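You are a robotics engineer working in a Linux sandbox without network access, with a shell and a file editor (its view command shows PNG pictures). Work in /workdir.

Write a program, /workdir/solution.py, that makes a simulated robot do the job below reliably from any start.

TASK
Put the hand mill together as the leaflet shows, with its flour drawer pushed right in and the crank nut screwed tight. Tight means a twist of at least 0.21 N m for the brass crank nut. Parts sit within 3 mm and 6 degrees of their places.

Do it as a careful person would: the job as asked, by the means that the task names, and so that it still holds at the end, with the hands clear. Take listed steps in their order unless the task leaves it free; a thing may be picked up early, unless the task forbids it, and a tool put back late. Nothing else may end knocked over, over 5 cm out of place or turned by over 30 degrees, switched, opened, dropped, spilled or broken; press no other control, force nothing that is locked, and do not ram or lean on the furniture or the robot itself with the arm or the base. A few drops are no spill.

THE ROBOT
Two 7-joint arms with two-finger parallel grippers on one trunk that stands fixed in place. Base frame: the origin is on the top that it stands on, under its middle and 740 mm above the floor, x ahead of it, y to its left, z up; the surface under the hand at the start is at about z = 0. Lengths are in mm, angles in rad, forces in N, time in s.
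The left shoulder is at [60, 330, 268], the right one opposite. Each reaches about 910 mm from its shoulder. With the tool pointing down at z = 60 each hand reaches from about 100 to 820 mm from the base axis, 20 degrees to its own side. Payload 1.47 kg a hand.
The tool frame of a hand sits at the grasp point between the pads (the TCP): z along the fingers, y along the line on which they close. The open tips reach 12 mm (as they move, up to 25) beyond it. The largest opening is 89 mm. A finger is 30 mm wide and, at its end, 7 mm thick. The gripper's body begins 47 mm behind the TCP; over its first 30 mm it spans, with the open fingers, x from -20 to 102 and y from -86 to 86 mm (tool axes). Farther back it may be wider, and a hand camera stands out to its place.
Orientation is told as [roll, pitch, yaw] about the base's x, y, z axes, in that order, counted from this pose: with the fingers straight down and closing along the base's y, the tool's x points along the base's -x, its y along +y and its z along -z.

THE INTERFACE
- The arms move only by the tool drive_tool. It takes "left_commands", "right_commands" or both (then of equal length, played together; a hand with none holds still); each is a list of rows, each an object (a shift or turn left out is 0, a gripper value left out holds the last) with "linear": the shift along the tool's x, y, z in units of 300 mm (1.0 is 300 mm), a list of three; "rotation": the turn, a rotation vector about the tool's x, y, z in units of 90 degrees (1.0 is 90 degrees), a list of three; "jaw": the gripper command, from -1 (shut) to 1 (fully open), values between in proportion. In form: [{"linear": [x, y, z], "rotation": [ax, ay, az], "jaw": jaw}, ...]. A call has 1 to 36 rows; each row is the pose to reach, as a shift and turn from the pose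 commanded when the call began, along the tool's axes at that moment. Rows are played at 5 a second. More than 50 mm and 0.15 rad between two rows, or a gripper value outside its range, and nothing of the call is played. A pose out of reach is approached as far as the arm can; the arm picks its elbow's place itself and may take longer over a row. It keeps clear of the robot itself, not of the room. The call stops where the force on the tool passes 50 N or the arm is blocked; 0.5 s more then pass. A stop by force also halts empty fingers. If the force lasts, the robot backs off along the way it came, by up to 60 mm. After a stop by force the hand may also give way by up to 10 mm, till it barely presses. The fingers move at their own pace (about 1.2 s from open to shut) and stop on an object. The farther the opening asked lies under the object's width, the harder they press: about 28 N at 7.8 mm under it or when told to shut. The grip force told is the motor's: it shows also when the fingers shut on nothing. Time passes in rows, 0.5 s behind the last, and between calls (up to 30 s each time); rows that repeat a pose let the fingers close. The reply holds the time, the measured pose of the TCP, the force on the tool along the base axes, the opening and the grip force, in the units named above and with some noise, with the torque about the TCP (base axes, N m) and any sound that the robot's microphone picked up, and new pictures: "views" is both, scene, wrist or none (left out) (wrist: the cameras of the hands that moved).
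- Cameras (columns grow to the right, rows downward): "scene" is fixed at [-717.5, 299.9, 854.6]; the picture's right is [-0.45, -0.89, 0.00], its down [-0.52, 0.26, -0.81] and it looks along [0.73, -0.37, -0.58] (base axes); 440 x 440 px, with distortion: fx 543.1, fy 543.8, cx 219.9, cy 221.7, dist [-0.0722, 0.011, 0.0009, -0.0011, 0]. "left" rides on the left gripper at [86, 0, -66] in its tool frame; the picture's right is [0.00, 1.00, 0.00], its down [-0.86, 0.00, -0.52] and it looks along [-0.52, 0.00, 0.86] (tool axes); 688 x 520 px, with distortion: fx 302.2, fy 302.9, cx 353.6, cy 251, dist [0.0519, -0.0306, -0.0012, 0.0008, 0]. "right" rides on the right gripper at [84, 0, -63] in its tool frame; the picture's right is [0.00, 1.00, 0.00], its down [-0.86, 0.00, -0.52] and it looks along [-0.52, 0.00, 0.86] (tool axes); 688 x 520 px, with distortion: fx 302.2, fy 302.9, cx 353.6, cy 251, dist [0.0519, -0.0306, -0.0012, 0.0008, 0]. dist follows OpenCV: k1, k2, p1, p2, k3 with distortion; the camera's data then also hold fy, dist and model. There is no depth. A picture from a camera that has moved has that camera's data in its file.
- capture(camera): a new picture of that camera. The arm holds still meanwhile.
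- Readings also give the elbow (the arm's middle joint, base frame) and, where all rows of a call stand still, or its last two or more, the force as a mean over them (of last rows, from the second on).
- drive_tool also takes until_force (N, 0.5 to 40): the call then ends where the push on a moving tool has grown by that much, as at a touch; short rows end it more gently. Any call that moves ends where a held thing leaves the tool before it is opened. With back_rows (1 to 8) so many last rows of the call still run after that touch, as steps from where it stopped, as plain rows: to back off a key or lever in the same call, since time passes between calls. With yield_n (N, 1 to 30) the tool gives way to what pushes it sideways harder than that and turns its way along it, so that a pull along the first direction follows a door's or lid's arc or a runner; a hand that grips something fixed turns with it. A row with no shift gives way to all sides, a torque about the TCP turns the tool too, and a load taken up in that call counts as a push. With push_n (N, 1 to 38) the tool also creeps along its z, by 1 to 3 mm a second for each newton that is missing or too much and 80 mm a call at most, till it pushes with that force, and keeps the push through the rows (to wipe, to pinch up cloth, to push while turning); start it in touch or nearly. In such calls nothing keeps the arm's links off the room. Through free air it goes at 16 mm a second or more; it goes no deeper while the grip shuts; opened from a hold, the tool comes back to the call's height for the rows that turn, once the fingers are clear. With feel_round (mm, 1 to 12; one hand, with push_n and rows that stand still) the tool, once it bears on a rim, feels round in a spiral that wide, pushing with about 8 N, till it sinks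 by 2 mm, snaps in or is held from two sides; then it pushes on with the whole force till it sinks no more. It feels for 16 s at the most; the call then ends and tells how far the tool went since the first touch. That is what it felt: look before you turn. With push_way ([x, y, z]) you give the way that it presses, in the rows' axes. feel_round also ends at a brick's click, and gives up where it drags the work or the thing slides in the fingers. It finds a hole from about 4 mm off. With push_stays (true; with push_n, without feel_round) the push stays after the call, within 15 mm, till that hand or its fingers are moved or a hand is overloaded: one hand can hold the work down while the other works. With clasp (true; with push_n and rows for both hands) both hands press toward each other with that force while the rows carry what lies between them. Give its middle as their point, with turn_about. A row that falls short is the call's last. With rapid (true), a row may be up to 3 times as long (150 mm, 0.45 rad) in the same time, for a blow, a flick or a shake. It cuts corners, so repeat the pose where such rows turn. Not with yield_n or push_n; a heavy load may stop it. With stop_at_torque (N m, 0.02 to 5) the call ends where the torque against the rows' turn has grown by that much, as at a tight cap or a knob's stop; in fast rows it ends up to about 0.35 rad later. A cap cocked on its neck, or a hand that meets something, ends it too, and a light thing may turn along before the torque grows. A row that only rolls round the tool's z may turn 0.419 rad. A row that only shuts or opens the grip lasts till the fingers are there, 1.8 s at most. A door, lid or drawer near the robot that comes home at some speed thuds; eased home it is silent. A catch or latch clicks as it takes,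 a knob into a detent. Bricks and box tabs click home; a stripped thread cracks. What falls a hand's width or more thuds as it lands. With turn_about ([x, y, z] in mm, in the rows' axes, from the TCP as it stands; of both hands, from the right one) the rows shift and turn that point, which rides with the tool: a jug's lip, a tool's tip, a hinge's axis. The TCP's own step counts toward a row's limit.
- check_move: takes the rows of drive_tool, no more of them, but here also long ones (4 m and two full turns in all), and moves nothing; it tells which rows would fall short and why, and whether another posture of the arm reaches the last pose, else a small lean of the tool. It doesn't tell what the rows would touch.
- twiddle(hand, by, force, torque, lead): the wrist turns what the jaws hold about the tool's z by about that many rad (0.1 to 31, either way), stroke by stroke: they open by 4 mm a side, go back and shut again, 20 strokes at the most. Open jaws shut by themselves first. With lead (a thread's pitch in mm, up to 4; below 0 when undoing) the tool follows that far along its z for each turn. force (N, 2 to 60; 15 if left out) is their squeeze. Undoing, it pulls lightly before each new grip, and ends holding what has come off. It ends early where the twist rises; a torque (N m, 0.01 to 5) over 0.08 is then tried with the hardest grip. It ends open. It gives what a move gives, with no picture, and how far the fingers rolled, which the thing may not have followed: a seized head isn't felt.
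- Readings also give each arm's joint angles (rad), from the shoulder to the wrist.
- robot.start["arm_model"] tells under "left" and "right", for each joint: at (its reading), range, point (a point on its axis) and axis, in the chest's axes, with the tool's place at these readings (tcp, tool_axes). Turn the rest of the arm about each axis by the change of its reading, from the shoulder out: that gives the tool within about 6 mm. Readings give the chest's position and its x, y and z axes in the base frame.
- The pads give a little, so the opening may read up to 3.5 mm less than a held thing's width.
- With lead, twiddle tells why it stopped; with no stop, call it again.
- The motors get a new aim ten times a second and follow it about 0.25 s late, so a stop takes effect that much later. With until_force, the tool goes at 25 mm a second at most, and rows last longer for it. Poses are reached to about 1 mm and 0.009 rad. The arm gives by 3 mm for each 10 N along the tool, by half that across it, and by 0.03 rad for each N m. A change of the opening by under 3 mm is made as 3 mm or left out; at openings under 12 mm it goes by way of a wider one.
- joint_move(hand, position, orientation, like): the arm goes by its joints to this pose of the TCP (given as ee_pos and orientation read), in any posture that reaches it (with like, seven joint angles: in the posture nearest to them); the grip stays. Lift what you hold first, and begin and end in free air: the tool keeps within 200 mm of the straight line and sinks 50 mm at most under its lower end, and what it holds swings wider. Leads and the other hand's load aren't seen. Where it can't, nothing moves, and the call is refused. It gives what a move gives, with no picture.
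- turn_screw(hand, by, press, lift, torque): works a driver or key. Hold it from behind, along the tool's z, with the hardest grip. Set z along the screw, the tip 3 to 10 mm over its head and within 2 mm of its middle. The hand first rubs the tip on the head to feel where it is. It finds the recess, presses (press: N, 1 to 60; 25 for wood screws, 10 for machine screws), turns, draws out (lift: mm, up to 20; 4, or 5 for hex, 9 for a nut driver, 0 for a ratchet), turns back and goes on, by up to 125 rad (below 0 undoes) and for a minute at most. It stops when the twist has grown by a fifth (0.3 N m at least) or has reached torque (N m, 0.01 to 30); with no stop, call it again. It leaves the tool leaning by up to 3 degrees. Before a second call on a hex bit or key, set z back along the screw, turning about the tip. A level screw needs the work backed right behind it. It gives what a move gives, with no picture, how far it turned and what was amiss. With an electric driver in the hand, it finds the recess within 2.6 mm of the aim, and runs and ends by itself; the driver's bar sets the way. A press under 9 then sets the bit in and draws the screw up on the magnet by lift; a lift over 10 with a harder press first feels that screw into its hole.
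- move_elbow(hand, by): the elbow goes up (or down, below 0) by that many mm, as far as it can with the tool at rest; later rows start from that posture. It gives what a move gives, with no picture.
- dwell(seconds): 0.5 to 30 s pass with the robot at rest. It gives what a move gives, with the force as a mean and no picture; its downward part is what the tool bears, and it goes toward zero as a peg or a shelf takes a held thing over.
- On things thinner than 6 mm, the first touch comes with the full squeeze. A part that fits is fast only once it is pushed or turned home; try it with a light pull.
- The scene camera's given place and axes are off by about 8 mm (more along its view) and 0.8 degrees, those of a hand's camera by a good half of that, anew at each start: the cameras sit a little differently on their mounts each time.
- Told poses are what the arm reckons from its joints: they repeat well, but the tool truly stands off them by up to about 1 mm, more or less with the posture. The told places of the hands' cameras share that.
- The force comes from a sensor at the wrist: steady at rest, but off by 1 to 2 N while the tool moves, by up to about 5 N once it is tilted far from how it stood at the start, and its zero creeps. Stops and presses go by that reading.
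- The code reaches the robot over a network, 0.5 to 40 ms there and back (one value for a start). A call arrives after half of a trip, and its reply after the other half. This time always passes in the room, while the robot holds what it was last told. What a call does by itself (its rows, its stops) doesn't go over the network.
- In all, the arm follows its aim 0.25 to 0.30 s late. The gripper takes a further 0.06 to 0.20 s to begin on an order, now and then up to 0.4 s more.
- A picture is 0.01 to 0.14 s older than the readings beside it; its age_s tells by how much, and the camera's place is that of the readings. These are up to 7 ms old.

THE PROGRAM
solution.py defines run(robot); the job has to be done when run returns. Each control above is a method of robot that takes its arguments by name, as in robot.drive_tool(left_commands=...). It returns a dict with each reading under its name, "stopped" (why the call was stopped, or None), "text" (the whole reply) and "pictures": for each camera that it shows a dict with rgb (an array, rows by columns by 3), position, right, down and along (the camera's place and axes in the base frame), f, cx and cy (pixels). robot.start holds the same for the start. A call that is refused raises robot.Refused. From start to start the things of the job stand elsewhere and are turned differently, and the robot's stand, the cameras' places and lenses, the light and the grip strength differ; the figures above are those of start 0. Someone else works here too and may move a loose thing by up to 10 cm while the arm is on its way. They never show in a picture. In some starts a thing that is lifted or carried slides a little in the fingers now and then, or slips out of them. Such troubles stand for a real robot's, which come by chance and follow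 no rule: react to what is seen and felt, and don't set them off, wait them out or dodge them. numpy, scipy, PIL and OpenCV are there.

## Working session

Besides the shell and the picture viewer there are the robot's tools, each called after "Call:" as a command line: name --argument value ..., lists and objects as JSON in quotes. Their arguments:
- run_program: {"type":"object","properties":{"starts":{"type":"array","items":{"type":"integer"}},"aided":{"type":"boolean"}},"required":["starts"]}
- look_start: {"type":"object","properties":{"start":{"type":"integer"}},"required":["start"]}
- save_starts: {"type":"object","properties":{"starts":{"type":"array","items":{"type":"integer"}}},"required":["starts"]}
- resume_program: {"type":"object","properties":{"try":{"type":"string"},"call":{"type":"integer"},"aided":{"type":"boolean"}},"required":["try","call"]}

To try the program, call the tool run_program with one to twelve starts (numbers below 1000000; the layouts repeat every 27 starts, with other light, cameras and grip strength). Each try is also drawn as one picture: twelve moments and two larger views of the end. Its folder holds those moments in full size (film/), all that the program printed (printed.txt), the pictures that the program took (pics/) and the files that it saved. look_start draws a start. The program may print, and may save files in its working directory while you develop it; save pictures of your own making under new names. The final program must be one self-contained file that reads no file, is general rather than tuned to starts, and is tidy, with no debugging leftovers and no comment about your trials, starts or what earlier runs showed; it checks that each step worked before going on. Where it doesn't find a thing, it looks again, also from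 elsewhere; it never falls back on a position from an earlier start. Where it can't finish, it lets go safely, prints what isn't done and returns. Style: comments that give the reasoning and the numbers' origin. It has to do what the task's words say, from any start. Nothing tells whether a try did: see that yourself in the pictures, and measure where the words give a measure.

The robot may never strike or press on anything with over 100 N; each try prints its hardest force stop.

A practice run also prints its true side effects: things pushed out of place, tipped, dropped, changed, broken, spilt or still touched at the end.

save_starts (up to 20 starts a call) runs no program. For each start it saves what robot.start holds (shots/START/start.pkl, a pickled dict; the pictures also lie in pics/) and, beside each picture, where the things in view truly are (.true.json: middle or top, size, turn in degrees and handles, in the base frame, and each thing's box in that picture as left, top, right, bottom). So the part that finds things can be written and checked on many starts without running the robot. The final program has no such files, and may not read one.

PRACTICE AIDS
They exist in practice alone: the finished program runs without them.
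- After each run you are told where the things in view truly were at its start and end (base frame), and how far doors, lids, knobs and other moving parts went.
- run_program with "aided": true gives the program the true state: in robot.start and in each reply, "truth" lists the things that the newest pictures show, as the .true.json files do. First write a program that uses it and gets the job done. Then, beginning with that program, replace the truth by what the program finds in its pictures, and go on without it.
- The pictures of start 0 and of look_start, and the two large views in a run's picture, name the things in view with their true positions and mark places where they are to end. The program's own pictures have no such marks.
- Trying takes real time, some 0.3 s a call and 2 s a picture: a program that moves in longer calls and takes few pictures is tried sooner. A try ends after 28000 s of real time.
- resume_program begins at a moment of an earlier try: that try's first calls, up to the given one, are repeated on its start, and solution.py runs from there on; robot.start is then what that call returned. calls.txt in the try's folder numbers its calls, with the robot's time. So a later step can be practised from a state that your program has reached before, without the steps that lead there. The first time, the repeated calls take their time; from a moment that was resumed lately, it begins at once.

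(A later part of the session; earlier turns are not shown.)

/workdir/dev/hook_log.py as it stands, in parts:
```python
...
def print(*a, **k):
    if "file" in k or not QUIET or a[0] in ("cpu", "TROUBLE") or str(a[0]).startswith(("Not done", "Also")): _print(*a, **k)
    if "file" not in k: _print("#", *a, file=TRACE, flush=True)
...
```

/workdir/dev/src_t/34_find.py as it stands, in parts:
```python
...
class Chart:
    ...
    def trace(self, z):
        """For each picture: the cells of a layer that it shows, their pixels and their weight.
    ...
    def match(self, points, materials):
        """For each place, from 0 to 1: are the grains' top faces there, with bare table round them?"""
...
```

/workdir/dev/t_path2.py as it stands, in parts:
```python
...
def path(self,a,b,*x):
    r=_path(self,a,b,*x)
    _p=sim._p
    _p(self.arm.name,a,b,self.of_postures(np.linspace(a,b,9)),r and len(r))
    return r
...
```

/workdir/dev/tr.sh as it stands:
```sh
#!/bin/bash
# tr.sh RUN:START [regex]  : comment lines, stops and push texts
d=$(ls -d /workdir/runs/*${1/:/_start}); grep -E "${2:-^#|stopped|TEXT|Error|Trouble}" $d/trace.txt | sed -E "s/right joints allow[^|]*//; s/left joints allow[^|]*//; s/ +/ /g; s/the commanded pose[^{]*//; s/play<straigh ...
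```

```bash
cd /workdir/dev; ./tr.sh 038:116 '.' 230 | awk '/plan casing/,/does not go in/' | grep -vE "leg<|play<grip" | cut -c1-230 | head -80
```

```text
# plan casing (np.float64(1.0), 'right', np.float64(0.0), array([ 0.94, 0.74, -0.01, 1.32, 0.01, 1.08, -0.65])) False
# m check casing 0.97 [-0. 1.3 0.1] [-0. -0. -0.]
128 t=244.8 r go<close_on 1 aim [450.6 191.7 110. ] off [-0.1 -0.2 -0.7] [ 2. -0. -4.] F [-0.5 0.3 -0.1] M [-0.05 -0.08 0. ] w 88.7 
129 t=248.8 r close_on<pick 17  aim [450.6 191.7 45.9] off [-0.2 0. -0.2] [ 2. -0. -4.] F [-0.9 0.1 0.5] M [-0.02 -0.14 0.01] w 88.7 
131 t=252.9 r go<pick 9 aim [450.6 191.7 110. ] off [-0.3 0. -0.7] [ 2. -0. -4.] F [-0.5 0.3 -1.3] M [-0.05 -0.07 -0.01] w 83.6 
# m measure_held casing 0.81 [-0.1 0.6 -0.7] [ 0. -0. 0.]
# m measure_held casing 0.71 [-0. 0. -0.] [-0. -0. -0.]
# m check base 0.96 [-0. 0.3 -0.3] [0. 0. 0.]
144 t=264.6 r go<lower_home 1 aim [ 452. -186.7 206.3] off [ 0. -0.3 0. ] [ 3. -2. 0.] F [-0.5 0.4 -1. ] M [-0.07 -0.07 0. ] w 83.6 
145 t=266.8 r lower_home<fit_part 8  aim [ 451.7 -186.8 176.3] off [-0.1 -0.1 0.4] [ 3. -2. 0.] F [-0.3 0.1 -1. ] M [-0.01 -0.04 0.01] w 83.6 
146 t=274.5 r lower<lower_home 36  aim [ 451.7 -186.8 133.4] off [-0.6 -0.2 -0.3] [ 1. -2. -0.] F [-0.6 0.2 -0.6] M [-0.04 -0.08 0. ] w 83.6 
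147 t=279.0 r lower<lower_home 24  aim [ 451.7 -186.8 104.8] off [ 0.2 0.1 -8.2] [ 1. -2. -0.] F [-0.9 -0.6 0.1] M [-0.09 -0.04 0.02] w 83.6 stopped in row 20 (right hand): touch 
# m measure_held casing 0.79 [0.2 0. 0.1] [ 0. -0.03 0. ]
# casing short 4.6 [-0.9 -0.6 0.1]
149 t=281.6 r play<coax<lower_home<fit_part 10 {'push_n': 8, 'yield_n': 2, 'push_way': [0.0019999986666669333, 0.0, 0.9999980000006667]} aim [ 451.9 -187. 113. ] off [1.7 0.6 1.7] [ 5. 4. -0.] F [-0.2 -1.7 6.7] M [-0.1 -0.01 0.04]
 TEXT t: 281.6 | 
150 t=282.8 r lower<lower_home 6  aim [ 453.2 -188.3 104.4] off [-0.3 -0.1 -7.2] [ 0. 1. -0.] F [1.4 0.4 0.7] M [-0.14 -0.09 0.02] w 83.6 stopped in row 3 (right hand): touch 
# m measure_held casing 0.7 [ 0.6 0.1 -0. ] [ 0. -0.05 0. ]
# casing short 3.3 [1.4 0.4 0.7]
152 t=286.6 r go<lower_home 16 aim [ 452.9 -188.1 206.3] off [-0.9 0.5 -0.1] [-8. -3. 0.] F [-0.7 0.2 -0.7] M [-0.03 -0.1 -0.01] w 83.6 
# m measure_held casing 0.73 [ 0. 0. -0.1] [0. 0.01 0. ]
# m check base 0.95 [-0.2 -0. -0. ] [0. 0. 0.]
154 t=287.5 r go<lower_home 1 aim [ 450.2 -185.9 206.2] off [-1.4 0.6 0.1] [-8. -3. 3.] F [-0.2 -0.2 -1. ] M [ 0.04 -0.02 0. ] w 83.6 
155 t=289.6 r lower_home<fit_part 8  aim [ 450. -186.1 176.2] off [-1.9 0.2 0.5] [-8. -3. 3.] F [-0.6 0.4 -0.6] M [-0.06 -0.08 0. ] w 83.6 
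156 t=297.4 r lower<lower_home 36  aim [ 450. -186.1 133.4] off [-0.8 0.5 0.2] [-8. -3. 3.] F [-0.2 0.5 -0.4] M [-0.06 -0.04 0.01] w 83.6 
157 t=301.8 r lower<lower_home 24  aim [ 450. -186.1 104.9] off [ 0.1 0.8 -10. ] [-8. -1. 3.] F [ 0.8 0.2 -0.3] M [-0.12 -0.14 0.01] w 83.6 stopped in row 19 (right hand): touch 
# m measure_held casing 0.86 [ 0.3 -0. -0. ] [ 0. -0.02 0. ]
# casing short 6.7 [ 0.8 0.2 -0.3]
159 t=304.4 r play<coax<lower_home<fit_part 10 {'push_n': 8, 'yield_n': 2, 'push_way': [-0.07193780812232353, -0.01595786502356492, 0.9972814539067923]} aim [ 449.1 -186.4 114.9] off [ 2.4 -0.8 3. ] [ 0. -11. -3.] F [1.2 0. 5.4] M
 TEXT t: 304.4 | 
160 t=305.5 r lower<lower_home 7  aim [ 451.8 -186.9 104.2] off [ 0.5 0.1 -7.8] [0. 0. 0.] F [1.1 0.2 0.1] M [-0.06 -0.16 0.02] w 83.6 stopped in row 3 (right hand): touch 
# m measure_held casing 0.0 [-0. 0. 0.] [0. 0. 0.]
# m measure_held casing 0.0 [-0. 0. 0.] [0. 0. 0.]
# casing short 3.8 [1.1 0.2 0.1]
162 t=308.2 r play<coax<lower_home<fit_part 10 {'push_n': 8, 'yield_n': 2, 'push_way': [-0.06096217687101231, -0.01596955984117855, 0.9980123176342195]} aim [ 451.8 -186.9 112. ] off [ 0.2 -0.1 0.1] [ 2. -5. -2.] F [-1.3 0.6 7. ] 
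 TEXT t: 308.2 | 
163 t=309.4 r lower<lower_home 7  aim [ 452. -186.9 104.2] off [-0. 0.2 -7.9] [ 0. 3. -2.] F [1.1 0.6 0.1] M [-0.04 -0.22 0.05] w 83.6 stopped in row 3 (right hand): touch 
# m measure_held casing 0.0 [-0. 0. 0.] [0. 0. 0.]
# m measure_held casing 0.0 [-0. 0. 0.] [0. 0. 0.]
# casing short 3.9 [1.1 0.6 0.1]
165 t=313.3 r go<lower_home 16 aim [ 451.5 -186.8 206.2] off [ 0.4 0.9 -0.1] [-2. -8. -0.] F [-0.7 0.5 -1. ] M [-0.07 -0.11 0. ] w 83.6 
# m measure_held casing 0.0 [-0. 0. 0.] [0. 0. 0.]
# m measure_held casing 0.0 [-0. 0. 0.] [0. 0. 0.]
# m check base 0.96 [0.2 0.1 0. ] [-0. 0. -0.]
167 t=314.4 r go<lower_home 1 aim [ 450.1 -185.8 206.2] off [0.5 0.7 0.1] [ -3. -10. -4.] F [-1. 0.1 -0.5] M [-0.01 -0.14 0. ] w 83.6 
168 t=316.5 r lower_home<fit_part 8  aim [ 449.9 -186.1 176.2] off [ 0.1 0.7 -0.1] [ -1. -10. -4.] F [-0.3 0.6 -0.8] M [-0.08 -0.06 0. ] w 83.6 
169 t=324.2 r lower<lower_home 36  aim [ 449.9 -186.1 133.7] off [-0.4 1.2 0.5] [ -3. -12. -3.] F [-0.5 0.6 -0.2] M [-0.09 -0.07 0. ] w 83.6 
170 t=329.0 r lower<lower_home 25  aim [ 449.9 -186.1 104.1] off [ 1.1 0.5 -9.3] [ -3. -10. -3.] F [-0.6 0.2 0.5] M [-0.03 -0.15 0.01] w 83.6 stopped in row 21 (right hand): touch 
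# m measure_held casing 0.0 [-0. 0. 0.] [0. 0. 0.]
# m measure_held casing 0.72 [ 0.6 0. -0. ] [ 0. -0.07 0. ]
# casing short 5.4 [-0.6 0.2 0.5]
172 t=331.7 r play<coax<lower_home<fit_part 10 {'push_n': 8, 'yield_n': 2, 'push_way': [-0.08190813622337462, -0.01395250257568557, 0.9965422143051889]} aim [ 450. -186.6 113.5] off [ 1. -0.7 1.6] [-2. -5. -1.] F [ 0.5 -1.1 6.5] M
 TEXT t: 331.7 | 
173 t=332.8 r lower<lower_home 7  aim [ 451.3 -186.5 104.1] off [ 0.4 0.2 -8. ] [ 0. 4. -2.] F [1.7 0.2 0.3] M [-0.09 -0.19 0.04] w 83.6 stopped in row 3 (right hand): touch 
# m measure_held casing 0.72 [ 0.2 -0. -0.1] [ 0. -0.02 0. ]
# casing short 4.1 [1.7 0.2 0.3]
175 t=336.6 r go<lower_home 16 aim [ 451.1 -186.5 206.2] off [-0.8 1.3 0.1] [-0. -4. 3.] F [-1. 0.1 -0.5] M [-0.01 -0.15 -0.01] w 83.6 
# m measure_held casing 0.65 [-0.3 -0. -0.1] [0. 0.02 0. ]
# m check base 0.95 [-0. -0.1 -0.1] [-0. 0. 0.]
177 t=337.5 r go<lower_home 1 aim [ 447.5 -184.4 205.9] off [-1. 1.3 -0.2] [-5. -7. 1.] F [-0.7 0.5 -1.1] M [-0.06 -0.1 -0.01] w 83.6 
178 t=339.6 r lower_home<fit_part 8  aim [ 447.3 -184.8 175.9] off [-0.8 1.5 0.4] [-5. -9. 1.] F [-0.9 0.4 -0.6] M [-0.06 -0.13 -0.01] w 83.6 
179 t=347.4 r lower<lower_home 36  aim [ 447.3 -184.8 133. ] off [-0.8 2. 0. ] [-5. -9. 1.] F [-0.2 0.7 -0.2] M [-0.08 -0.14 0. ] w 83.6 
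180 t=351.5 r lower<lower_home 24  aim [ 447.3 -184.8 104.4] off [ 1.4 1.9 -11.1] [-3. -9. 1.] F [ 1.4 -0.4 -0.1] M [ 0.06 -0.15 0.03] w 83.6 stopped in row 18 (right hand): touch 
# m measure_held casing 0.81 [ 0.2 -0. 0. ] [-0. -0.01 -0. ]
# casing short 7.7 [ 1.4 -0.4 -0.1]
182 t=354.1 r play<coax<lower_home<fit_part 10 {'push_n': 8, 'yield_n': 2, 'push_way': [-0.15438009929114344, -0.015807510018482823, 0.9878850679962081]} aim [ 446.2 -186.2 115.6] off [ 1.9 -1.3 2.6] [-16. -2. -7.] F [ 1.3 -1.5 6.
 TEXT t: 354.1 | 
183 t=355.6 r lower<lower_home 8  aim [ 448.8 -186.1 103.9] off [ 1.7 -0. -8. ] [0. 0. 0.] F [ 2.3 0.1 -0.2] M [-0.04 -0.19 0.04] w 83.6 stopped in row 5 (right hand): touch 
# m measure_held casing 0.0 [-0. 0. 0.] [0. 0. 0.]
# m measure_held casing 0.0 [-0. 0. 0.] [0. 0. 0.]
# casing short 4.2 [ 2.3 0.1 -0.2]
185 t=358.2 r play<coax<lower_home<fit_part 10 {'push_n': 8, 'yield_n': 2, 'push_way': [-0.15240376878684772, -0.03260858517633514, 0.9877802242565719]} aim [ 449.3 -186. 112.1] off [ 0.5 -0.2 0.7] [-2. -3. -2.] F [-1.6 -2. 8.5] M
 TEXT t: 358.2 | 
186 t=359.6 r lower<lower_home 7  aim [ 449.9 -186.1 103.9] off [ 0.7 0.2 -6.9] [-4. -1. -0.] F [ 1.8 0. -0.1] M [ 0. -0.2 0.04] w 83.6 stopped in row 4 (right hand): touch 
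# m measure_held casing 0.0 [-0. 0. 0.] [0. 0. 0.]
# m measure_held casing 0.76 [ 0.8 -0.1 -2. ] [-0. -0.08 -0. ]
# casing short 5.1 [ 1.8 0. -0.1]
188 t=363.6 r go<lower_home 16 aim [ 449.6 -185.9 205.9] off [-0.7 1.6 -0.5] [-0. -2. -0.] F [-0.5 0.3 -0.6] M [-0.04 -0.07 0. ] w 83.3 
# TROUBLE casing the casing does not go in
# plan casing (np.float64(0.7), 'right', np.float64(0.0), array([ 0.66, 0.16, 0.07, 2.21, -0.02, 0.77, 0.34])) False
```

```bash
cd /workdir/dev; cat > nod.py <<'E'
import re,sys,glob,os
name=sys.argv[1]
for d in sorted(sum([glob.glob('/workdir/runs/'+p+'*') for p in sys.argv[2:]],[])):
    out=[];last=None;on=False
    for l in open(d+'/trace.txt'):
        m=re.match(r'#\s+m measure_held '+name+r' (\S+) \[(.*?)\] \[(.*?)\]',l)
        if m: last=(m[1],m[2].split(),m[3].split())
        if re.search(r'play<coax',l) and on: out.append('feel' if 'feel_round' in l else 'yield' if 'yield_n' in l else 'sweep' if ' 36 ' in l else 'slide')
        m=re.match(r'# (.*) short (\S+)',l)
        if m:
            on=m[1]==name
            if on: out.append(f"{m[2]}(n{last[2][1]}{'?' if last[0]=='0.0' else ''})")
        if on and re.search(r'go<lower_home<fit_part<advance (\d\d|[5-9])|go<lower_home (\d\d|[5-9])',l): out.append('UP')
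    print(os.path.basename(d)[:3]+':'+d.split('start')[1],' '.join(out))
E
for p in casing cover "runner stone" "bed stone" hopper shaft crank nut; do echo "== $p"; python3 nod.py "$p" 037 038 | awk 'NF>2'; done
```

```text
== casing
037:15 5.6(n0.) yield 0.1(n0.?)
037:17 6.3(n0.) yield 0.7(n-0.)
037:25 5.8(n0.02) yield 3.3(n0.?) yield 0.2(n-0.02)
037:5 5.9(n-0.02) yield 0.5(n0.02)
038:108 5.6(n-0.03) yield 3.7(n-0.05) UP 7.7(n-0.04) yield 4.6(n-0.07) yield 4.7(n0.) UP 7.7(n-0.01) yield 5.4(n0.?) yield 4.7(n-0.09) UP 7.6(n-0.01) yield 5.1(n0.?) yield 2.5(n0.?) 5.8(n0.) yield 0.5(n-0.01)
038:109 5.1(n0.) yield 0.4(n-0.01)
038:110 4.5(n0.?) yield 0.6(n0.)
038:111 4.9(n0.) yield 0.6(n-0.01)
038:112 5.9(n0.) yield 0.3(n0.?)
038:115 3.9(n-0.) yield 0.0(n-0.01)
038:116 4.6(n-0.03) yield 3.3(n-0.05) UP 6.7(n-0.02) yield 3.8(n0.?) yield 3.9(n0.?) UP 5.4(n-0.07) yield 4.1(n-0.02) UP 7.7(n-0.01) yield 4.2(n0.?) yield 5.1(n-0.08) UP 4.6(n-0.04) yield 3.1(n0.04) UP 0.3(n-0.)
038:119 6.1(n0.02) yield 4.7(n0.06) UP 7.1(n0.) yield 7.7(n0.01) UP 6.0(n-0.) yield 0.6(n0.)
== cover
037:17 4.1(n-0.02) yield 3.4(n-0.) UP 1.8(n0.04)
037:25 3.8(n0.02) yield -0.4(n-0.02)
037:5 3.5(n0.01) yield 0.4(n-0.01)
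== runner stone
037:17 10.6(n-0.01) UP 12.6(n-0.01) feel 0.8(n0.01)
037:25 9.1(n0.01) yield 0.7(n-0.01)
037:26 4.6(n0.) yield 1.4(n-0.02)
037:5 10.1(n-0.01) UP 11.5(n-0.) feel 1.3(n-0.05)
038:108 8.8(n0.) yield 0.5(n0.)
038:112 4.2(n-0.01) yield 1.7(n0.)
038:119 10.3(n-0.01) UP 10.1(n-0.) feel 1.0(n0.)
== bed stone
037:15 19.4(n0.) sweep yield 0.2(n-0.01)
037:17 20.3(n0.) sweep yield -0.0(n-0.)
037:25 22.1(n0.) sweep yield 1.4(n-0.01)
037:5 21.8(n-0.) sweep yield 1.4(n0.01)
038:108 19.9(n-0.) sweep yield 0.2(n-0.)
038:111 20.4(n0.) sweep yield 1.0(n0.)
038:112 19.7(n-0.) sweep yield 0.0(n0.)
038:115 20.5(n-0.01) sweep yield -0.3(n-0.)
== hopper
== shaft
037:17 80.2(n-0.) yield -0.7(n-0.)
038:111 79.6(n-0.) yield -1.8(n-0.)
038:112 12.2(n-0.) sweep yield -0.6(n-0.)
038:115 11.8(n-0.) sweep yield -0.6(n-0.)
038:119 12.7(n-0.) sweep yield -0.2(n-0.)
== crank
== nut
```

```bash
cd /workdir; ls; ls dev dev/src; wc -l dev/src/*.py; cat dev/build.sh; cat dev/inj.sh
```

```text
__pycache__
dev
pics
runs
shots
solution.py
start0
dev:
build.sh
bundle.pkl
bundle.py
col.npy
common.py
data.py
ddata.py
e.py
e1.py
e2.py
e3.py
e4.py
ed.py
evid.py
hook_aid.py
hook_body.py
hook_drop.py
hook_inject.py
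hook_log.py
hook_meet.py
hook_survey.py
inj.sh
k0.py
kin0.py
lay.py
lay.txt
lay0.png
lay1.png
lg.py
mont.py
nod.py
p0.txt
p1.txt
pic.py
plot.py
rect.py
scenes0.png
scenes1.png
scenes2.png
sim.py
sim2.py
sph.py
sph2.py
src
src_t
src_v1
src_v2
src_v3
src_v4
src_v5
src_v6
src_v7
src_v8
src_v9
t_24.py
t_8.py
t_a.py
t_aim.py
t_b.py
t_body.py
t_cal.py
t_cam.py
t_col.py
t_col2.py
t_d.py
t_d1.py
t_d2.py
t_d3.py
t_d4.py
t_dr.py
t_e.py
t_e2.py
t_f.py
t_fing.py
t_h.py
t_hunt.py
t_hunt2.py
t_hunt3.py
t_meet.py
t_nut.py
t_on.py
t_p2.py
t_p3.py
t_p4.py
t_path.py
t_path2.py
t_plan.py
t_pr.py
t_prep.py
t_s1.py
t_sh.py
t_sh2.py
t_sh3.py
t_stud.py
t_top.py
t_und.py
t_wall.py
t_x.py
t_z.py
tr.sh
tri.py
truthmap.py
v.png
v2.png
xlib.py

dev/src:
00_head.py
10_kin.py
20_parts.py
22_mill.py
30_view.py
32_fit.py
34_find.py
36_hunt.py
40_move.py
50_room.py
55_plan.py
57_right.py
60_job.py
   168 dev/src/00_head.py
   141 dev/src/10_kin.py
   140 dev/src/20_parts.py
    97 dev/src/22_mill.py
   127 dev/src/30_view.py
   135 dev/src/32_fit.py
    98 dev/src/34_find.py
   136 dev/src/36_hunt.py
   380 dev/src/40_move.py
   325 dev/src/50_room.py
   155 dev/src/55_plan.py
   121 dev/src/57_right.py
   760 dev/src/60_job.py
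  2783 total
#!/bin/bash
# build.sh [hook files...]
cd /workdir; cat dev/src/*.py > solution.py
for h in "$@"; do cat dev/hook_$h.py >> solution.py; done
python3 -m py_compile solution.py && wc -l solution.py
#!/bin/bash
cd /workdir/dev; ./build.sh log inject; sed -i "s/__PARTS__/$1/" ../solution.py; [ -n "$2" ] && sed -i 's/^SAVE_PICS = False/SAVE_PICS = True/' ../solution.py; true
```

```bash
cd /workdir/dev; cat src/60_job.py
```

```text
# ---------------------------------------------------------------------------------------------
# The job
# ---------------------------------------------------------------------------------------------
TOUCH = 5.0  # N: well over the sensor's error in motion, well under the 14 N at which parts slide
CREEP = 1.2  # mm a row; a stop then comes 1.5 mm late, which is 5 N more
SEATED = 3.0  # a part that catches on a rim stays 7 mm high at least
PUSHING = 12.0  # the fingers' opening as they push the drawer: they then straddle its knob's top
PITCH = 1.25  # of the nut's thread
NUT_DOWN = 239.5  # the height of its foot on the crank's hub
# Between the pads a part may slide and nod, but hardly move across them or turn otherwise.
IN_FINGERS = [2.5, 0.3, 5.0, 0.004, 0.06, 0.015]
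IN_OTHER_FINGERS = [2.5, 1.5, 2.5, 0.008, 0.05, 0.015]  # each arm stands up to 1 mm off its readings


class Step:
    """A part that is lowered onto the mill's axis."""

    def __init__(self, name, grips, host, seat, entry, seats=TURNS, square=-np.inf):
        """host: the part that centres it. seat: its foot's height when home; entry: the height at
        which it may first touch. seats: how many turns of it fit. square: how deep a square goes
        into its socket."""
        self.name, self.grips, self.host = name, grips, host
        self.seat, self.entry, self.turns, self.square = seat, entry, equal_turns(seats), square

    def way(self, host):
        """The part's poses in the base's axes, from where it hovers to where it is let go."""
        slide = 34 if self.name in ("casing", "shaft") else 18  # how far it may slide and still be held
        return [host @ upright(z=z) for z in (max(self.entry + slide, self.seat + 45), self.seat)]

    def is_on_rim(self, short):
        """For a part that has stopped so far over its seat."""
        return short > self.entry - self.seat - 2

    def is_on(self, pose):
        """Whether the part, at this pose in the base's axes, is on its seat. The crank rocks on its
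        square by 5 degrees till the nut is down; the nut is on anywhere along its thread."""
        low, high = (NUT_DOWN, self.seat + 1.5) if self.name == "nut" else (self.seat, self.seat)
        return (np.hypot(*pose[:2, 3]) < 6 and low - 4.5 < pose[2, 3] < high + SEATED
                and pose[2, 2] > np.cos(0.15 if self.host == "shaft" else 0.08))


class DrawerStep(Step):
    HOME = upright(0, -70.2, 15)

    def way(self, host):
        """It is set on the apron, 3 mm short of the slot, and taken in as far as the fingers allow."""
        return [upright(0, -143, 65), upright(0, -143, self.seat), upright(0, -126, self.seat)]

    def is_on(self, pose):
        return is_near(pose, upright(0, np.clip(pose[1, 3], -134, -70), self.seat), 4.5, 0.1)


STEPS = [
    DrawerStep("drawer", [Grip(56, 70, tips, 0.4, (0, y), SIDES) for tips, y in ((8, 19), (8, 29), (14, 19))], "base", 15, 15, 1),
    Step("bed stone", [Grip(58, 74, 10, 0.4)], "base", 62, 98, 4, 22),
    Step("runner stone", [Grip(58, 74, 3, 0.6)], "base", 86, 98),
    Step("casing", [Grip(84, OPEN, 32, 0.4)], "base", 62, 126),
    Step("cover", [Grip(54, 70, 16, 0.2)], "casing", 121, 128),
    Step("hopper", [Grip(22.4, 32, 38, 0.4)], "cover", 134, 148),
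    Step("shaft", [Grip(14.2, 34, 100, 0.6)], "runner stone", 110, 194, 4, 16),
    Step("crank", [Grip(25, 40, 1.5, 0.2, turns=ENDS)], "shaft", 228, 254, 4, 11),
    Step("nut", [Grip(29.5, 44, 3, 0.0)], "shaft", 247, 254)]
ON_NUT = STEPS[-1].grips[0]

# Further grips, good enough for moving a part on the table.
SPARE_GRIPS = {
    "drawer": [Grip(4, 26, 10, 0.4, (x, 36), SIDES) for x in (26, -26)] + [Grip(4, 26, 10, 0.4, (0, 68), ENDS)],
    "cover": [Grip(84, OPEN, 2, 0.6)],
    "crank": [Grip(22, 40, 16, 0.6, (70, 0)), Grip(35, 50, 1.5, 0.6, (-55, 0), ENDS)],
    "nut": [Grip(29.5, 44, 2, 0.6)]}
# And those that leave room for another hand's fingers.
SPARING_GRIPS = {"drawer": [Grip(56, 70, 8, 0.4, (0, 55), SIDES)],
                 "nut": [Grip(29.5, 44, tips, 0.0) for tips in (8, 12.5)]}
SHAFT_BY_FOOT = Grip(14.2, 34, -49, 0.2, frame=DOWN)


def pushing(turn, lean):
    """The tool's pose, in the drawer's axes, with the fingers' edges on its front. lean: toward the
    mill. The front is 8 mm thick and 39 mm high; the knob reaches up to 29 mm."""
    lean *= 1 if turn == SIDES[0] else -1
    tool = Grip(PUSHING, PUSHING, 31, lean).tool(turn, lean)
    edges = carried(tool, np.array(list(product((FINGER_HALF_WIDTH, -FINGER_HALF_WIDTH), [0], finger_reach(PUSHING) - np.arange(40)))))
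    return upright(y=-edges[edges[:, 2] < 39, 1].max() - 8) @ tool


def turning(posture):
    """The postures of an arm whose hand turns all round."""
    postures = np.tile(posture, (13, 1))
    postures[:, 6] = np.linspace(-3, 3, 13)
    return postures


def turns_on_table(thing):
    return equal_turns(1 if thing.symmetry == 1 else TURNS)


class Job:
    def __init__(self, robot):
        self.room = Room(robot)
        self.planner = Planner(self.room)
        self.things = self.room.things
        self.mill = self.things["base"]  # it takes in each part that is home
        self.shaft = self.things["shaft"]
        self.fitted = {"base": np.eye(4)}  # the poses of those parts' tops, in the base's axes
        self.mill_missed_at = []  # during the present step
        self.pushes = 0  # how often the drawer has been pushed
        self.over_nut = None  # the posture from which the nut is worked

    # --- Planning ----------------------------------------------------------------------------

    def way_in(self, step):
        """The host tells where the mill's axis lies for a part, and how its square is turned."""
        top = self.fitted[step.host]
        return [self.mill.pose @ pose for pose in step.way(upright(*top[:2, 3], 0, yaw_of(top)))]

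    def plan(self, step):
        thing = self.things[step.name]
        suits = self.can_screw if step.name == "nut" else None
        plan = self.planner.carry(thing, step.grips, self.way_in(step), step.turns, suits)
        if thing.fallen and not (plan and plan.cost < 2 * EASY):
            return self.righting(step).plan() or plan
        return plan

    def righting(self, step):
        grips = dict.fromkeys(self.room.arms, step.grips + SPARING_GRIPS.get(step.name, []) + SPARE_GRIPS.get(step.name, []))
        if step.name == "shaft":
            # It goes straight on to the mill, so the arm that is farther off only holds it for the other.
            grips[max(grips, key=lambda arm: np.linalg.norm(arm.shoulder - self.mill.pose[:3, 3]))] = [SHAFT_BY_FOOT]
        return Righting(self.planner, self.things[step.name], grips)

    def plan_move(self, step, spot):
        thing = self.things[step.name]
        grips = step.grips + SPARE_GRIPS.get(step.name, [])
        return self.planner.carry(thing, grips, way_down(spot), turns_on_table(thing))

    def plan_if(self, step, poses):
        """The plan there would be if things stood at these poses, or (None) nowhere."""
        before = {thing: thing.pose for thing in poses}
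        for thing, pose in poses.items():
            thing.pose = pose
        plan = self.plan(step)
        for thing, pose in before.items():
            thing.pose = pose
        return plan

    def prepare(self, step, now):
        """Where the step has no easy plan now: (part, plan, spot) for moving one part on the table
        so that it gets one, or None. That part is a neighbour in the way, or the step's own."""
        thing = self.things[step.name]
        limit = now.cost - 1.5 if now else np.inf
        ends = [thing.pose[:3, 3], self.way_in(step)[1][:3, 3]]
        near = [each for each in STEPS[STEPS.index(step) + 1:] if each.name != "shaft"
                and cdist([self.things[each.name].pose[:3, 3]], ends).min() < 170]
        gone = {self.things[each.name]: None for each in near}

        def helps(poses):
            plan = self.plan_if(step, poses)
            return plan and plan.cost < limit

        if near and helps(gone):
            # Those that may stay are put back one by one; one of the rest is moved.
            for each in near:
                other = self.things[each.name]
                if helps({key: None for key in gone if key is not other}):
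                    del gone[other]
                    continue
                for spot in self.planner.free_spots(other, ends):
                    plan = self.plan_move(each, spot)
                    if plan:
                        return other, plan, spot
        for spot in self.planner.free_spots(thing, ends[1:] * (step.name == "drawer")) * (step.name != "shaft"):
            plan = helps({thing: spot}) and self.plan_move(step, spot)
            if plan:
                return thing, plan, spot
        return None

    def can_screw(self, arm, posture):
        tool = raised(arm.tool_at(posture), -50)
        clearance = self.planner.clearance(arm, 40, skip=["nut", "crank"])
        return len(arm.postures(tool)) and clearance.of_postures(turning(arm.posture_near(posture, tool))).min() > 0

    def spots_for(self, thing):
        """Where a held part may be put; if nowhere else, then back where it was taken from."""
        spots = [self.things["holder"].pose @ IN_HOLDER] if thing is self.shaft else self.planner.free_spots(thing)
        return spots + [thing.pose]

    # --- Taking and putting down -------------------------------------------------------------

    def measure_held(self, arm, view):
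        """Parts slide down in the fingers, so the pose in the hand is measured before it matters."""
        thing, pads = arm.load, arm.pads()
        slides = np.array([pose_of(-slide * arm.tool[2, :3] * [1, 0, 1]) for slide in np.arange(-5, np.clip(thing.height - arm.hold.tips, 20, 40), 0.5)])
        if thing is self.shaft and not thing.fallen:
            # It mirrors its surroundings and shows only its top, which tells nothing about a nod.
            slides = np.concatenate([across @ slides for across in moves(y=1, step=0.5)])
            self.room.measure([view], thing, [slides], [0.5, 0.3, 5, 0.003, 0.003, 0.003], pads)
        elif not self.room.measure([view], thing, [slides], IN_FINGERS, pads):
            shifts = product(range(-12, 13, 2), range(-6, 21, 2), np.arange(-0.4, 0.41, 0.08))
            wide = np.array([pose_of((x, 0, z), rot_y(nod)) for x, z, nod in shifts])
            self.room.measure([view], thing, [wide], IN_FINGERS, pads, SURE)

    def measure_standing(self, views, thing):
        """Measures a thing where it is taken to be, or tells that it is not there."""
        if not self.room.check(views, thing):
            raise Trouble(f"the {thing.name} is not where it was", thing)

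    def is_in_holder(self, thing):
        return thing is self.shaft and not thing.fallen and apart(thing.pose, self.things["holder"].pose @ IN_HOLDER) < 5

    def measure_loose(self, view, thing):
        if self.is_in_holder(thing):
            # The shaft is a poor mark for the camera, but its holder is a good one.
            holder = self.things["holder"]
            own = inverse(holder.pose) @ thing.pose
            self.measure_standing([view], holder)
            holder.settle()
            thing.pose = holder.pose @ own
        else:
            self.measure_standing([view], thing)
            if thing.on_table:
                thing.settle()

    def close_on(self, thing, plan, way):
        """Takes the open hand along its way to a part and shuts it; tells the part's pose in the hand."""
        arm, (above, tool) = plan.arm, way
        arm.go(above)
        if arm.straight(tool, 4, until_force=TOUCH):
            arm.grip(0)
            if abs(arm.opening - plan.grip.width) < 3.5:
                # Closing centres the part between the pads.
                return pose_of((inverse(arm.tool) @ tool)[:3, 3] * [1, 0, 1]) @ inverse(plan.grasp)
            arm.grip(plan.grip.opening)
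        arm.go(above, 8)
        raise Trouble(f"the fingers did not get round the {thing.name}", thing)

    def pick(self, thing, plan):
        """Tells whether the part was taken; it is left if it stands otherwise than was planned for."""
        arm, planned = plan.arm, thing.pose
        arm.hold = plan.grip
        self.planner.failed.append(planned @ plan.grasp)
        self.room.make_way_for(arm)
        arm.grip(plan.grip.opening)
        arm.travel(plan.posture)
        self.measure_loose(arm.look(), thing)
        if not is_near(thing.pose, planned, 8, 0.15):
            self.planner.failed.pop()
            return False
        way = pick_way(thing, plan.grasp)
        thing.in_hand, arm.load = self.close_on(thing, plan, way), thing
        arm.go(way[0], 8)
        self.measure_held(arm, arm.look())
        return True

    def hand_over(self, giver, step):
        thing, taker = giver.load, self.room.other(giver)
        self.room.make_way_for(giver)
        plan = next((plan for posture, plan in self.righting(step).meetings(giver) if giver.try_travel(posture)), None)
        if not plan:
            raise Trouble(f"the hands cannot meet to turn the {thing.name} over")
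        self.measure_held(giver, giver.look())
        taker.hold = plan.grip
        taker.grip(plan.grip.opening)
        taker.travel(plan.posture)
        hover = taker.aim
        try:
            view = taker.look()
            view.tool = giver.tool  # The part rides on that tool.
            self.room.measure([view], thing, [moves(3, 1, 3, step=1)], IN_OTHER_FINGERS, giver.pads())
            thing.in_hand = self.close_on(thing, plan, way_along(self.room.pose_now(thing) @ plan.grasp))
        except Trouble:
            taker.grip(plan.grip.opening)
            taker.go(hover, 8)
            taker.travel(taker.home)
            self.room.last_arm = giver
            raise
        giver.load, taker.load, thing.fallen = None, thing, plan.grip is SHAFT_BY_FOOT
        giver.grip(giver.hold.release)
        giver.go(way_along(giver.aim)[0], 8)
        giver.travel(giver.home)
        self.measure_held(taker, taker.look())
        if thing is not self.shaft:
            self.put_down(taker, self.spots_for(thing))

    def bring(self, arm, way, turns):
        """Takes the held part to the beginning of a way; tells how it is turned for that."""
        thing, options = arm.load, []
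        for turned in turns:
            plan = self.planner.to_place(arm, thing, arm.hold, inverse(thing.in_hand), [pose @ turned for pose in way])
            if plan:
                options.append((plan[0] + 0.5 * joint_distance(arm.q, plan[1]), plan[1], turned))
        for _, posture, turned in sorted(options, key=first):
            if (thing.name != "nut" or way[0][2, 3] < 100 or self.can_screw(arm, posture)) and arm.try_travel(posture):
                return turned
        return None

    def let_go(self, arm, rise):
        arm.unload()
        arm.grip(arm.hold.release)
        arm.go(raised(arm.aim, rise), 12)
< truncated lines 302-449 >
...f.mill.pose @ upright(0, y, z) @ pushing(turn, each) for y, z, each in stations]
            plan = self.planner.clearance(arm, PUSHING, skip=["drawer"]).best_posture(way)
            if plan:
                cost = plan[0] + 3 * abs(lean) + 10 * further + 0.5 * joint_distance(arm.q, plan[1])
                options.append((cost, arm, plan[1], way))
        for _, arm, posture, way in sorted(options, key=first):
            self.room.make_way_for(arm)
            arm.grip(PUSHING)
            if arm.try_travel(posture):
                return arm, way
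        raise Trouble("no hand can push the drawer")

    def push_drawer(self, drawer):
        arm, way = self.go_to_push(drawer)
        before = self.mill.pose
        self.measure_mill(arm.look())
        way = [self.mill.pose @ inverse(before) @ pose for pose in way]
        arm.go(way[0])
        if not arm.straight(way[1], 4, until_force=TOUCH):
            raise Trouble("the fingers met something in front of the drawer", drawer)
        inward = self.mill.pose[:3, 1]
        if arm.straight(way[2], 2 * CREEP, until_force=TOUCH):
            arm.straight(pose_of(10 * inward) @ way[3], CREEP, until_force=TOUCH)
        stopped_at, end = arm.tool, inverse(self.mill.pose) @ way[3]
        arm.go(pose_of(-6 * inward) @ arm.aim)
        arm.go(raised(arm.aim, 55))
        view = arm.look()
        self.measure_mill(view)
        beyond = (inverse(self.mill.pose) @ stopped_at - end)[1, 3] - 3
        print("pushed", beyond)
        home = self.mill.pose @ DrawerStep.HOME
        drawer.pose = home @ upright(y=min(beyond, 0))
        seen = self.room.measure([view], drawer, deviations=[1, 3, 1, 0.005, 0.005, 0.01])
        print("drawer sits", six_of(inverse(self.mill.pose) @ drawer.pose))
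        # Either measure may be 2 mm off; a drawer that keeps stopping that near is at its stop.
        doubt, self.pushes = 1.5 + 0.7 * self.pushes, self.pushes + 1
        if not (abs(beyond - 1) < 1.5 + doubt or (seen and apart(drawer.pose, home) < doubt)):
            raise Trouble("the drawer is not right in", None if seen else drawer)
        drawer.pose = home

    # --- The nut -----------------------------------------------------------------------------

    def look_at_nut(self, arm, wrist):
        """Measures nut and crank from above, with the last joint at this angle. Tells how far
        the nut stands over its seat."""
        nut, crank = self.things["nut"], self.things["crank"]
        for other_angle in (0, 1.5, -1.5):
            arm.travel(np.r_[self.over_nut[:6], np.clip(wrist + other_angle, -2.9, 2.9)])
            view = arm.look()
            self.measure_mill(view)
            # The crank may have turned along to anywhere, so it hides nothing as yet.
            crank.pose, yaw = None, yaw_of(crank.pose)
            found = self.room.measure([view], nut, [moves(z=9, step=0.5)], [3, 3, 3, 0.01, 0.01, 1e-3])
            crank.pose = upright(*nut.pose[:2, 3], self.mill.pose[2, 3] + 228, yaw)
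            if found and self.find_crank_turn(view):
                if other_angle:
                    arm.travel(np.r_[self.over_nut[:6], wrist])
                return nut.pose[2, 3] - self.mill.pose[2, 3] - NUT_DOWN
        raise Trouble("the nut and the crank cannot be made out", nut)

    def find_crank_turn(self, view):
        crank = self.things["crank"]
        before, options = crank.pose, []
        for turned in equal_turns(12):
            crank.pose = before @ turned
            sighting, poses = self.room.sighting(view, crank), crank.pose @ moves(yaw=0.27, turn=0.0175)
            if len(sighting.edges):
                options += zip(sighting.strength(poses) / len(sighting.edges) ** 0.5, poses)
        crank.pose = max(options, key=first, default=(0, before))[1]
        return self.room.measure([view], crank, deviations=[1, 1, 1, 0.04, 0.04, 0.1])

    def on_nut(self, arm):
        """Lowers the open fingers round the nut."""
        x, y, z = self.things["nut"].pose[:3, 3]
        tool = upright(x, y, z, yaw_of(arm.aim @ DOWN)) @ ON_NUT.tool(0, 0)
        arm.go(raised(tool, 22), 10)
        if not arm.straight(tool, 3, until_force=TOUCH):
            raise Trouble("the fingers met something beside the nut")

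    def off_nut(self, arm):
        arm.grip(ON_NUT.opening)
        arm.go(raised(arm.aim, 45), 12)

    def spin_nut(self, arm, to_go):
        """Once the nut is down, it only takes the crank round with it, which does no harm."""
        angle = 2 * np.pi * (to_go / PITCH + 0.7)
        for _ in range(4):
            reply = arm.call("twiddle", arm.aim, hand=arm.name, by=min(angle, 31), torque=0.15, lead=PITCH)
            arm.aim = arm.tool
            angle -= reply["fingers rolled"]
            if reply["stopped"] or angle < 1:
                break
        self.things["nut"].pose = upright(*arm.tool[:2, 3], self.mill.pose[2, 3] + NUT_DOWN)
        self.off_nut(arm)

    def turn_nut(self, arm, by, per_row, torque):
        """One clockwise stroke; tells whether the twist rose to the torque."""
        self.on_nut(arm)
        arm.grip(0)
        if abs(arm.opening - ON_NUT.width) > 3.5:
            raise Trouble("the fingers did not close on the nut")
        angles = np.linspace(0, by, int(by / per_row) + 2)[1:]
        reply = arm.play([arm.aim @ upright(yaw=angle) for angle in angles], stop_at_torque=torque)
        self.off_nut(arm)
        return "torque" in (reply["stopped"] or "")

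    def run_nut_down(self, arm):
        for _ in range(4):
            to_go = self.look_at_nut(arm, 0)
            print("to go", to_go)
            if to_go < 1.5:
                return
            self.on_nut(arm)
            self.spin_nut(arm, to_go)
        raise Trouble("the nut does not run down its thread")

    def turn_crank_to(self, arm, yaw, within):
        """By the nut, and clockwise only, which cannot loosen it."""
        for _ in range(6):
            by = (yaw_of(self.things["crank"].pose) - yaw + within) % (2 * np.pi) - within
            print("crank to turn", by)
            if by < within:
                return
            by = min(by - 0.01, 3.3)
            self.look_at_nut(arm, -by / 2)
            self.turn_nut(arm, by, 0.12, 0.2)
            self.look_at_nut(arm, by / 2)
        raise Trouble("the crank does not turn")

    def tighten(self, arm, stop):
        """Crank, shaft and runner turn at 0.07 N m, so the other hand has to stop the crank."""
        helper = self.room.other(arm)
        _, posture, way, bearing = stop
        self.turn_crank_to(arm, bearing + 0.75, 0.2)
        helper.grip(0)
        helper.travel(posture)
        try:
            helper.go(way[1], 8)
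            for torque in (0.3, 0.3, 0.3, 0.24, 0.24):
                # The stop pushes the crank sideways; the pads take that best when they face that way.
                facing = arm.q[6] + yaw_of(arm.tool @ DOWN) - bearing - 0.4
                self.look_at_nut(arm, wrap(facing + 0.5, np.pi) - 0.5)
                if self.turn_nut(arm, 1.2, 0.035, torque):
                    return
            raise Trouble("the nut is down, but could not be tightened")
        finally:
            helper.go(way[0], 12)
            helper.travel(helper.home)
            self.room.last_arm = arm

    def plan_screwing(self):
        """(arm, its posture over the nut, the other hand's plan for stopping the crank)"""
        axis, options = upright(*self.things["crank"].pose[:3, 3]), []
        for arm in self.room.arms:
            x, y, _ = axis[:3, 3] - arm.shoulder
            tool = axis @ upright(z=57, yaw=np.arctan2(y, x) + np.pi) @ ON_NUT.tool(0, 0)
            postures = arm.postures(tool)
            cost = arm.strain(postures) + [0.5 * joint_distance(np.r_[arm.q[:6], q[6]], q) for q in postures]
            for k in np.argsort(cost)[:60:4]:
                stop = self.can_screw(arm, postures[k]) and self.planner.crank_stop(self.room.other(arm), axis, turning(postures[k]))
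                if stop:
                    options.append((cost[k] + stop[0], arm, postures[k], stop))
                    break
        if not options:
            raise Trouble("the hands cannot both get at the crank")
        return min(options, key=first)[1:]

    def finish_nut(self):
        arm, self.over_nut, stop = self.plan_screwing()
        self.room.make_way_for(arm)
        arm.hold = ON_NUT
        arm.grip(ON_NUT.opening)
        self.run_nut_down(arm)
        self.tighten(arm, stop)
        self.look_at_nut(arm, arm.q[6])
        self.turn_crank_to(arm, yaw_of(self.mill.pose), 0.05)

    # --- When things go wrong ----------------------------------------------------------------

    def find_perched(self, thing, step, views):
        """Looks for a part over its seat, and straight under where it was last known to be."""
        last, options = thing.pose, [(0, None)]
        # The shaft stands only in a hole. Its top alone is too small a mark, so its sides count too.
        thing.fallen, least = (True, FOUND) if thing is self.shaft else (False, 0.6)
        perches = [(self.way_in(step)[-1], last[2, 3])] * (thing.name == step.name)
        perches.append((self.things["holder"].pose @ IN_HOLDER, 0) if thing is self.shaft else (raised(last, -10), last[2, 3]))
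        for perch, highest in perches:
            for z in np.arange(perch[2, 3], max(highest, perch[2, 3]) + 10, 10):
                thing.pose = upright(*perch[:2, 3], z, yaw_of(last))
                searches = [moves(4, 4, 6, step=2)] + [moves(yaw=0.8)] * bool(thing.symmetry)
                share = z > 5 and self.room.measure(views, thing, searches, PERCHED, least=least)
                options.append((share, thing.pose))
        share, pose = max(options, key=first)
        thing.pose, thing.fallen = pose if share else last, False
        if share and thing is self.shaft and pose[2, 3] < 50:
            thing.pose = self.things["holder"].pose @ IN_HOLDER
        return share and not thing.on_table

    def recover(self, step, lost):
        """Backs off, and finds out anew where the lost things are, and all that is near the hand."""
        room, arm = self.room, self.room.last_arm
        if not arm.load and arm.hold:
            arm.grip(max(arm.opening, arm.hold.release))
        arm.rise(150)
        views = room.look_round(arm)
        aloft = [thing for thing in room.standing() if not (thing.on_table or thing.fallen)]
        # What rests on the mill or in the holder goes where that goes.
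        hosts = {thing: self.things["holder"] if self.is_in_holder(thing) else self.mill for thing in aloft if thing not in lost}
        places = {thing: inverse(host.pose) @ thing.pose for thing, host in hosts.items()}
        missing = [thing for thing in room.standing(aloft) if thing in lost]
        missing += [thing for thing in room.standing(aloft + missing)
                    if apart(thing.pose, arm.tool) < 400 and room.sightings(views, thing) and not room.check(views, thing)]
        all_views = room.find(missing, views, [thing.pose[:2, 3] for thing in missing[:2]])
        for thing in aloft:
            if thing in hosts:
                thing.pose = hosts[thing].pose @ places[thing]
            elif not self.find_perched(thing, step, all_views):
                thing.fallen = True
                room.find([thing], views, [thing.pose[:2, 3]])
        for arm in room.arms:
            if arm.load and arm.load is not self.shaft and self.mill not in lost:
                # Another grasp may do better.
                self.put_down(arm, self.spots_for(arm.load))

    def give_up(self, left, trouble):
        print(f"Not done: {', '.join(step.name for step in left)} ({trouble}).")
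        for arm in self.room.arms:
            try:
                if arm.load:
                    self.put_down(arm, self.spots_for(arm.load))
                arm.rise(150)
            except Trouble as further:
                print(f"Also, {further}.")

    # --- The whole ---------------------------------------------------------------------------

    def fetch(self, step):
        """Gets the step's part into a hand, or does something else that is needed for that."""
        thing = self.things[step.name]
        for arm in self.room.arms:
            if arm.load:
                self.put_down(arm, self.spots_for(arm.load))
        plan = self.plan(step)
        move = (not plan or plan.cost > 2 * EASY) and self.prepare(step, plan)
        print("plan", step.name, plan and (round(plan.cost, 1), plan.arm.name, round(tilt_of(plan.grasp), 2), plan.posture), move and move[0].name)
        if move:
            moved, plan, spot = move
            if self.pick(moved, plan):
                self.put_down(plan.arm, [spot] + self.spots_for(moved))
        elif plan:
            self.pick(thing, plan)
        else:
            raise Trouble(f"no hand can get at the {step.name}")

    def advance(self, step):
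        """Does what comes next for a step; tells whether the step is then done."""
        thing = self.things[step.name]
        arm = self.room.holder_of(thing)
        if arm and arm.hold in step.grips:
            thing.fallen = False
            (self.fit_drawer if step.name == "drawer" else self.fit_part)(arm, step)
        elif arm and thing.fallen and not can_stand_up(thing, arm.hold, inverse(thing.in_hand)):
            self.hand_over(arm, step)
        elif arm:
            self.put_down(arm, self.spots_for(thing))
        elif not step.is_on(inverse(self.mill.pose) @ thing.pose):
            self.fetch(step)
        else:
            if step.name == "drawer":
                self.push_drawer(thing)
            elif step.name == "nut":
                self.finish_nut()
            if step.name not in ("crank", "nut"):
                self.take_in(thing)
            return True
        return False

    def persist(self, step):
        """A step takes three rounds if all goes well."""
        troubles, fresh = [], []
        self.planner.failed.clear()
        self.mill_missed_at.clear()
        for _ in range(40):
            try:
                if fresh:
                    self.recover(step, [trouble.lost for trouble in fresh])
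                    fresh.clear()
                if self.advance(step):
                    return
            except Trouble as trouble:
                print("TROUBLE", step.name, trouble)
                troubles.append(str(trouble))
                fresh.append(trouble)
                if troubles.count(str(trouble)) > 4:
                    raise
        raise Trouble(f"there was no getting on with the {step.name}")

    def run(self):
        left = list(STEPS)
        try:
            self.room.survey()
            while left:
                self.persist(left[0])
                left.pop(0)
        except Trouble as trouble:
            self.give_up(left, trouble)
        for arm in self.room.arms:
            arm.try_travel(arm.home)


def run(robot):
    Job(robot).run()
```

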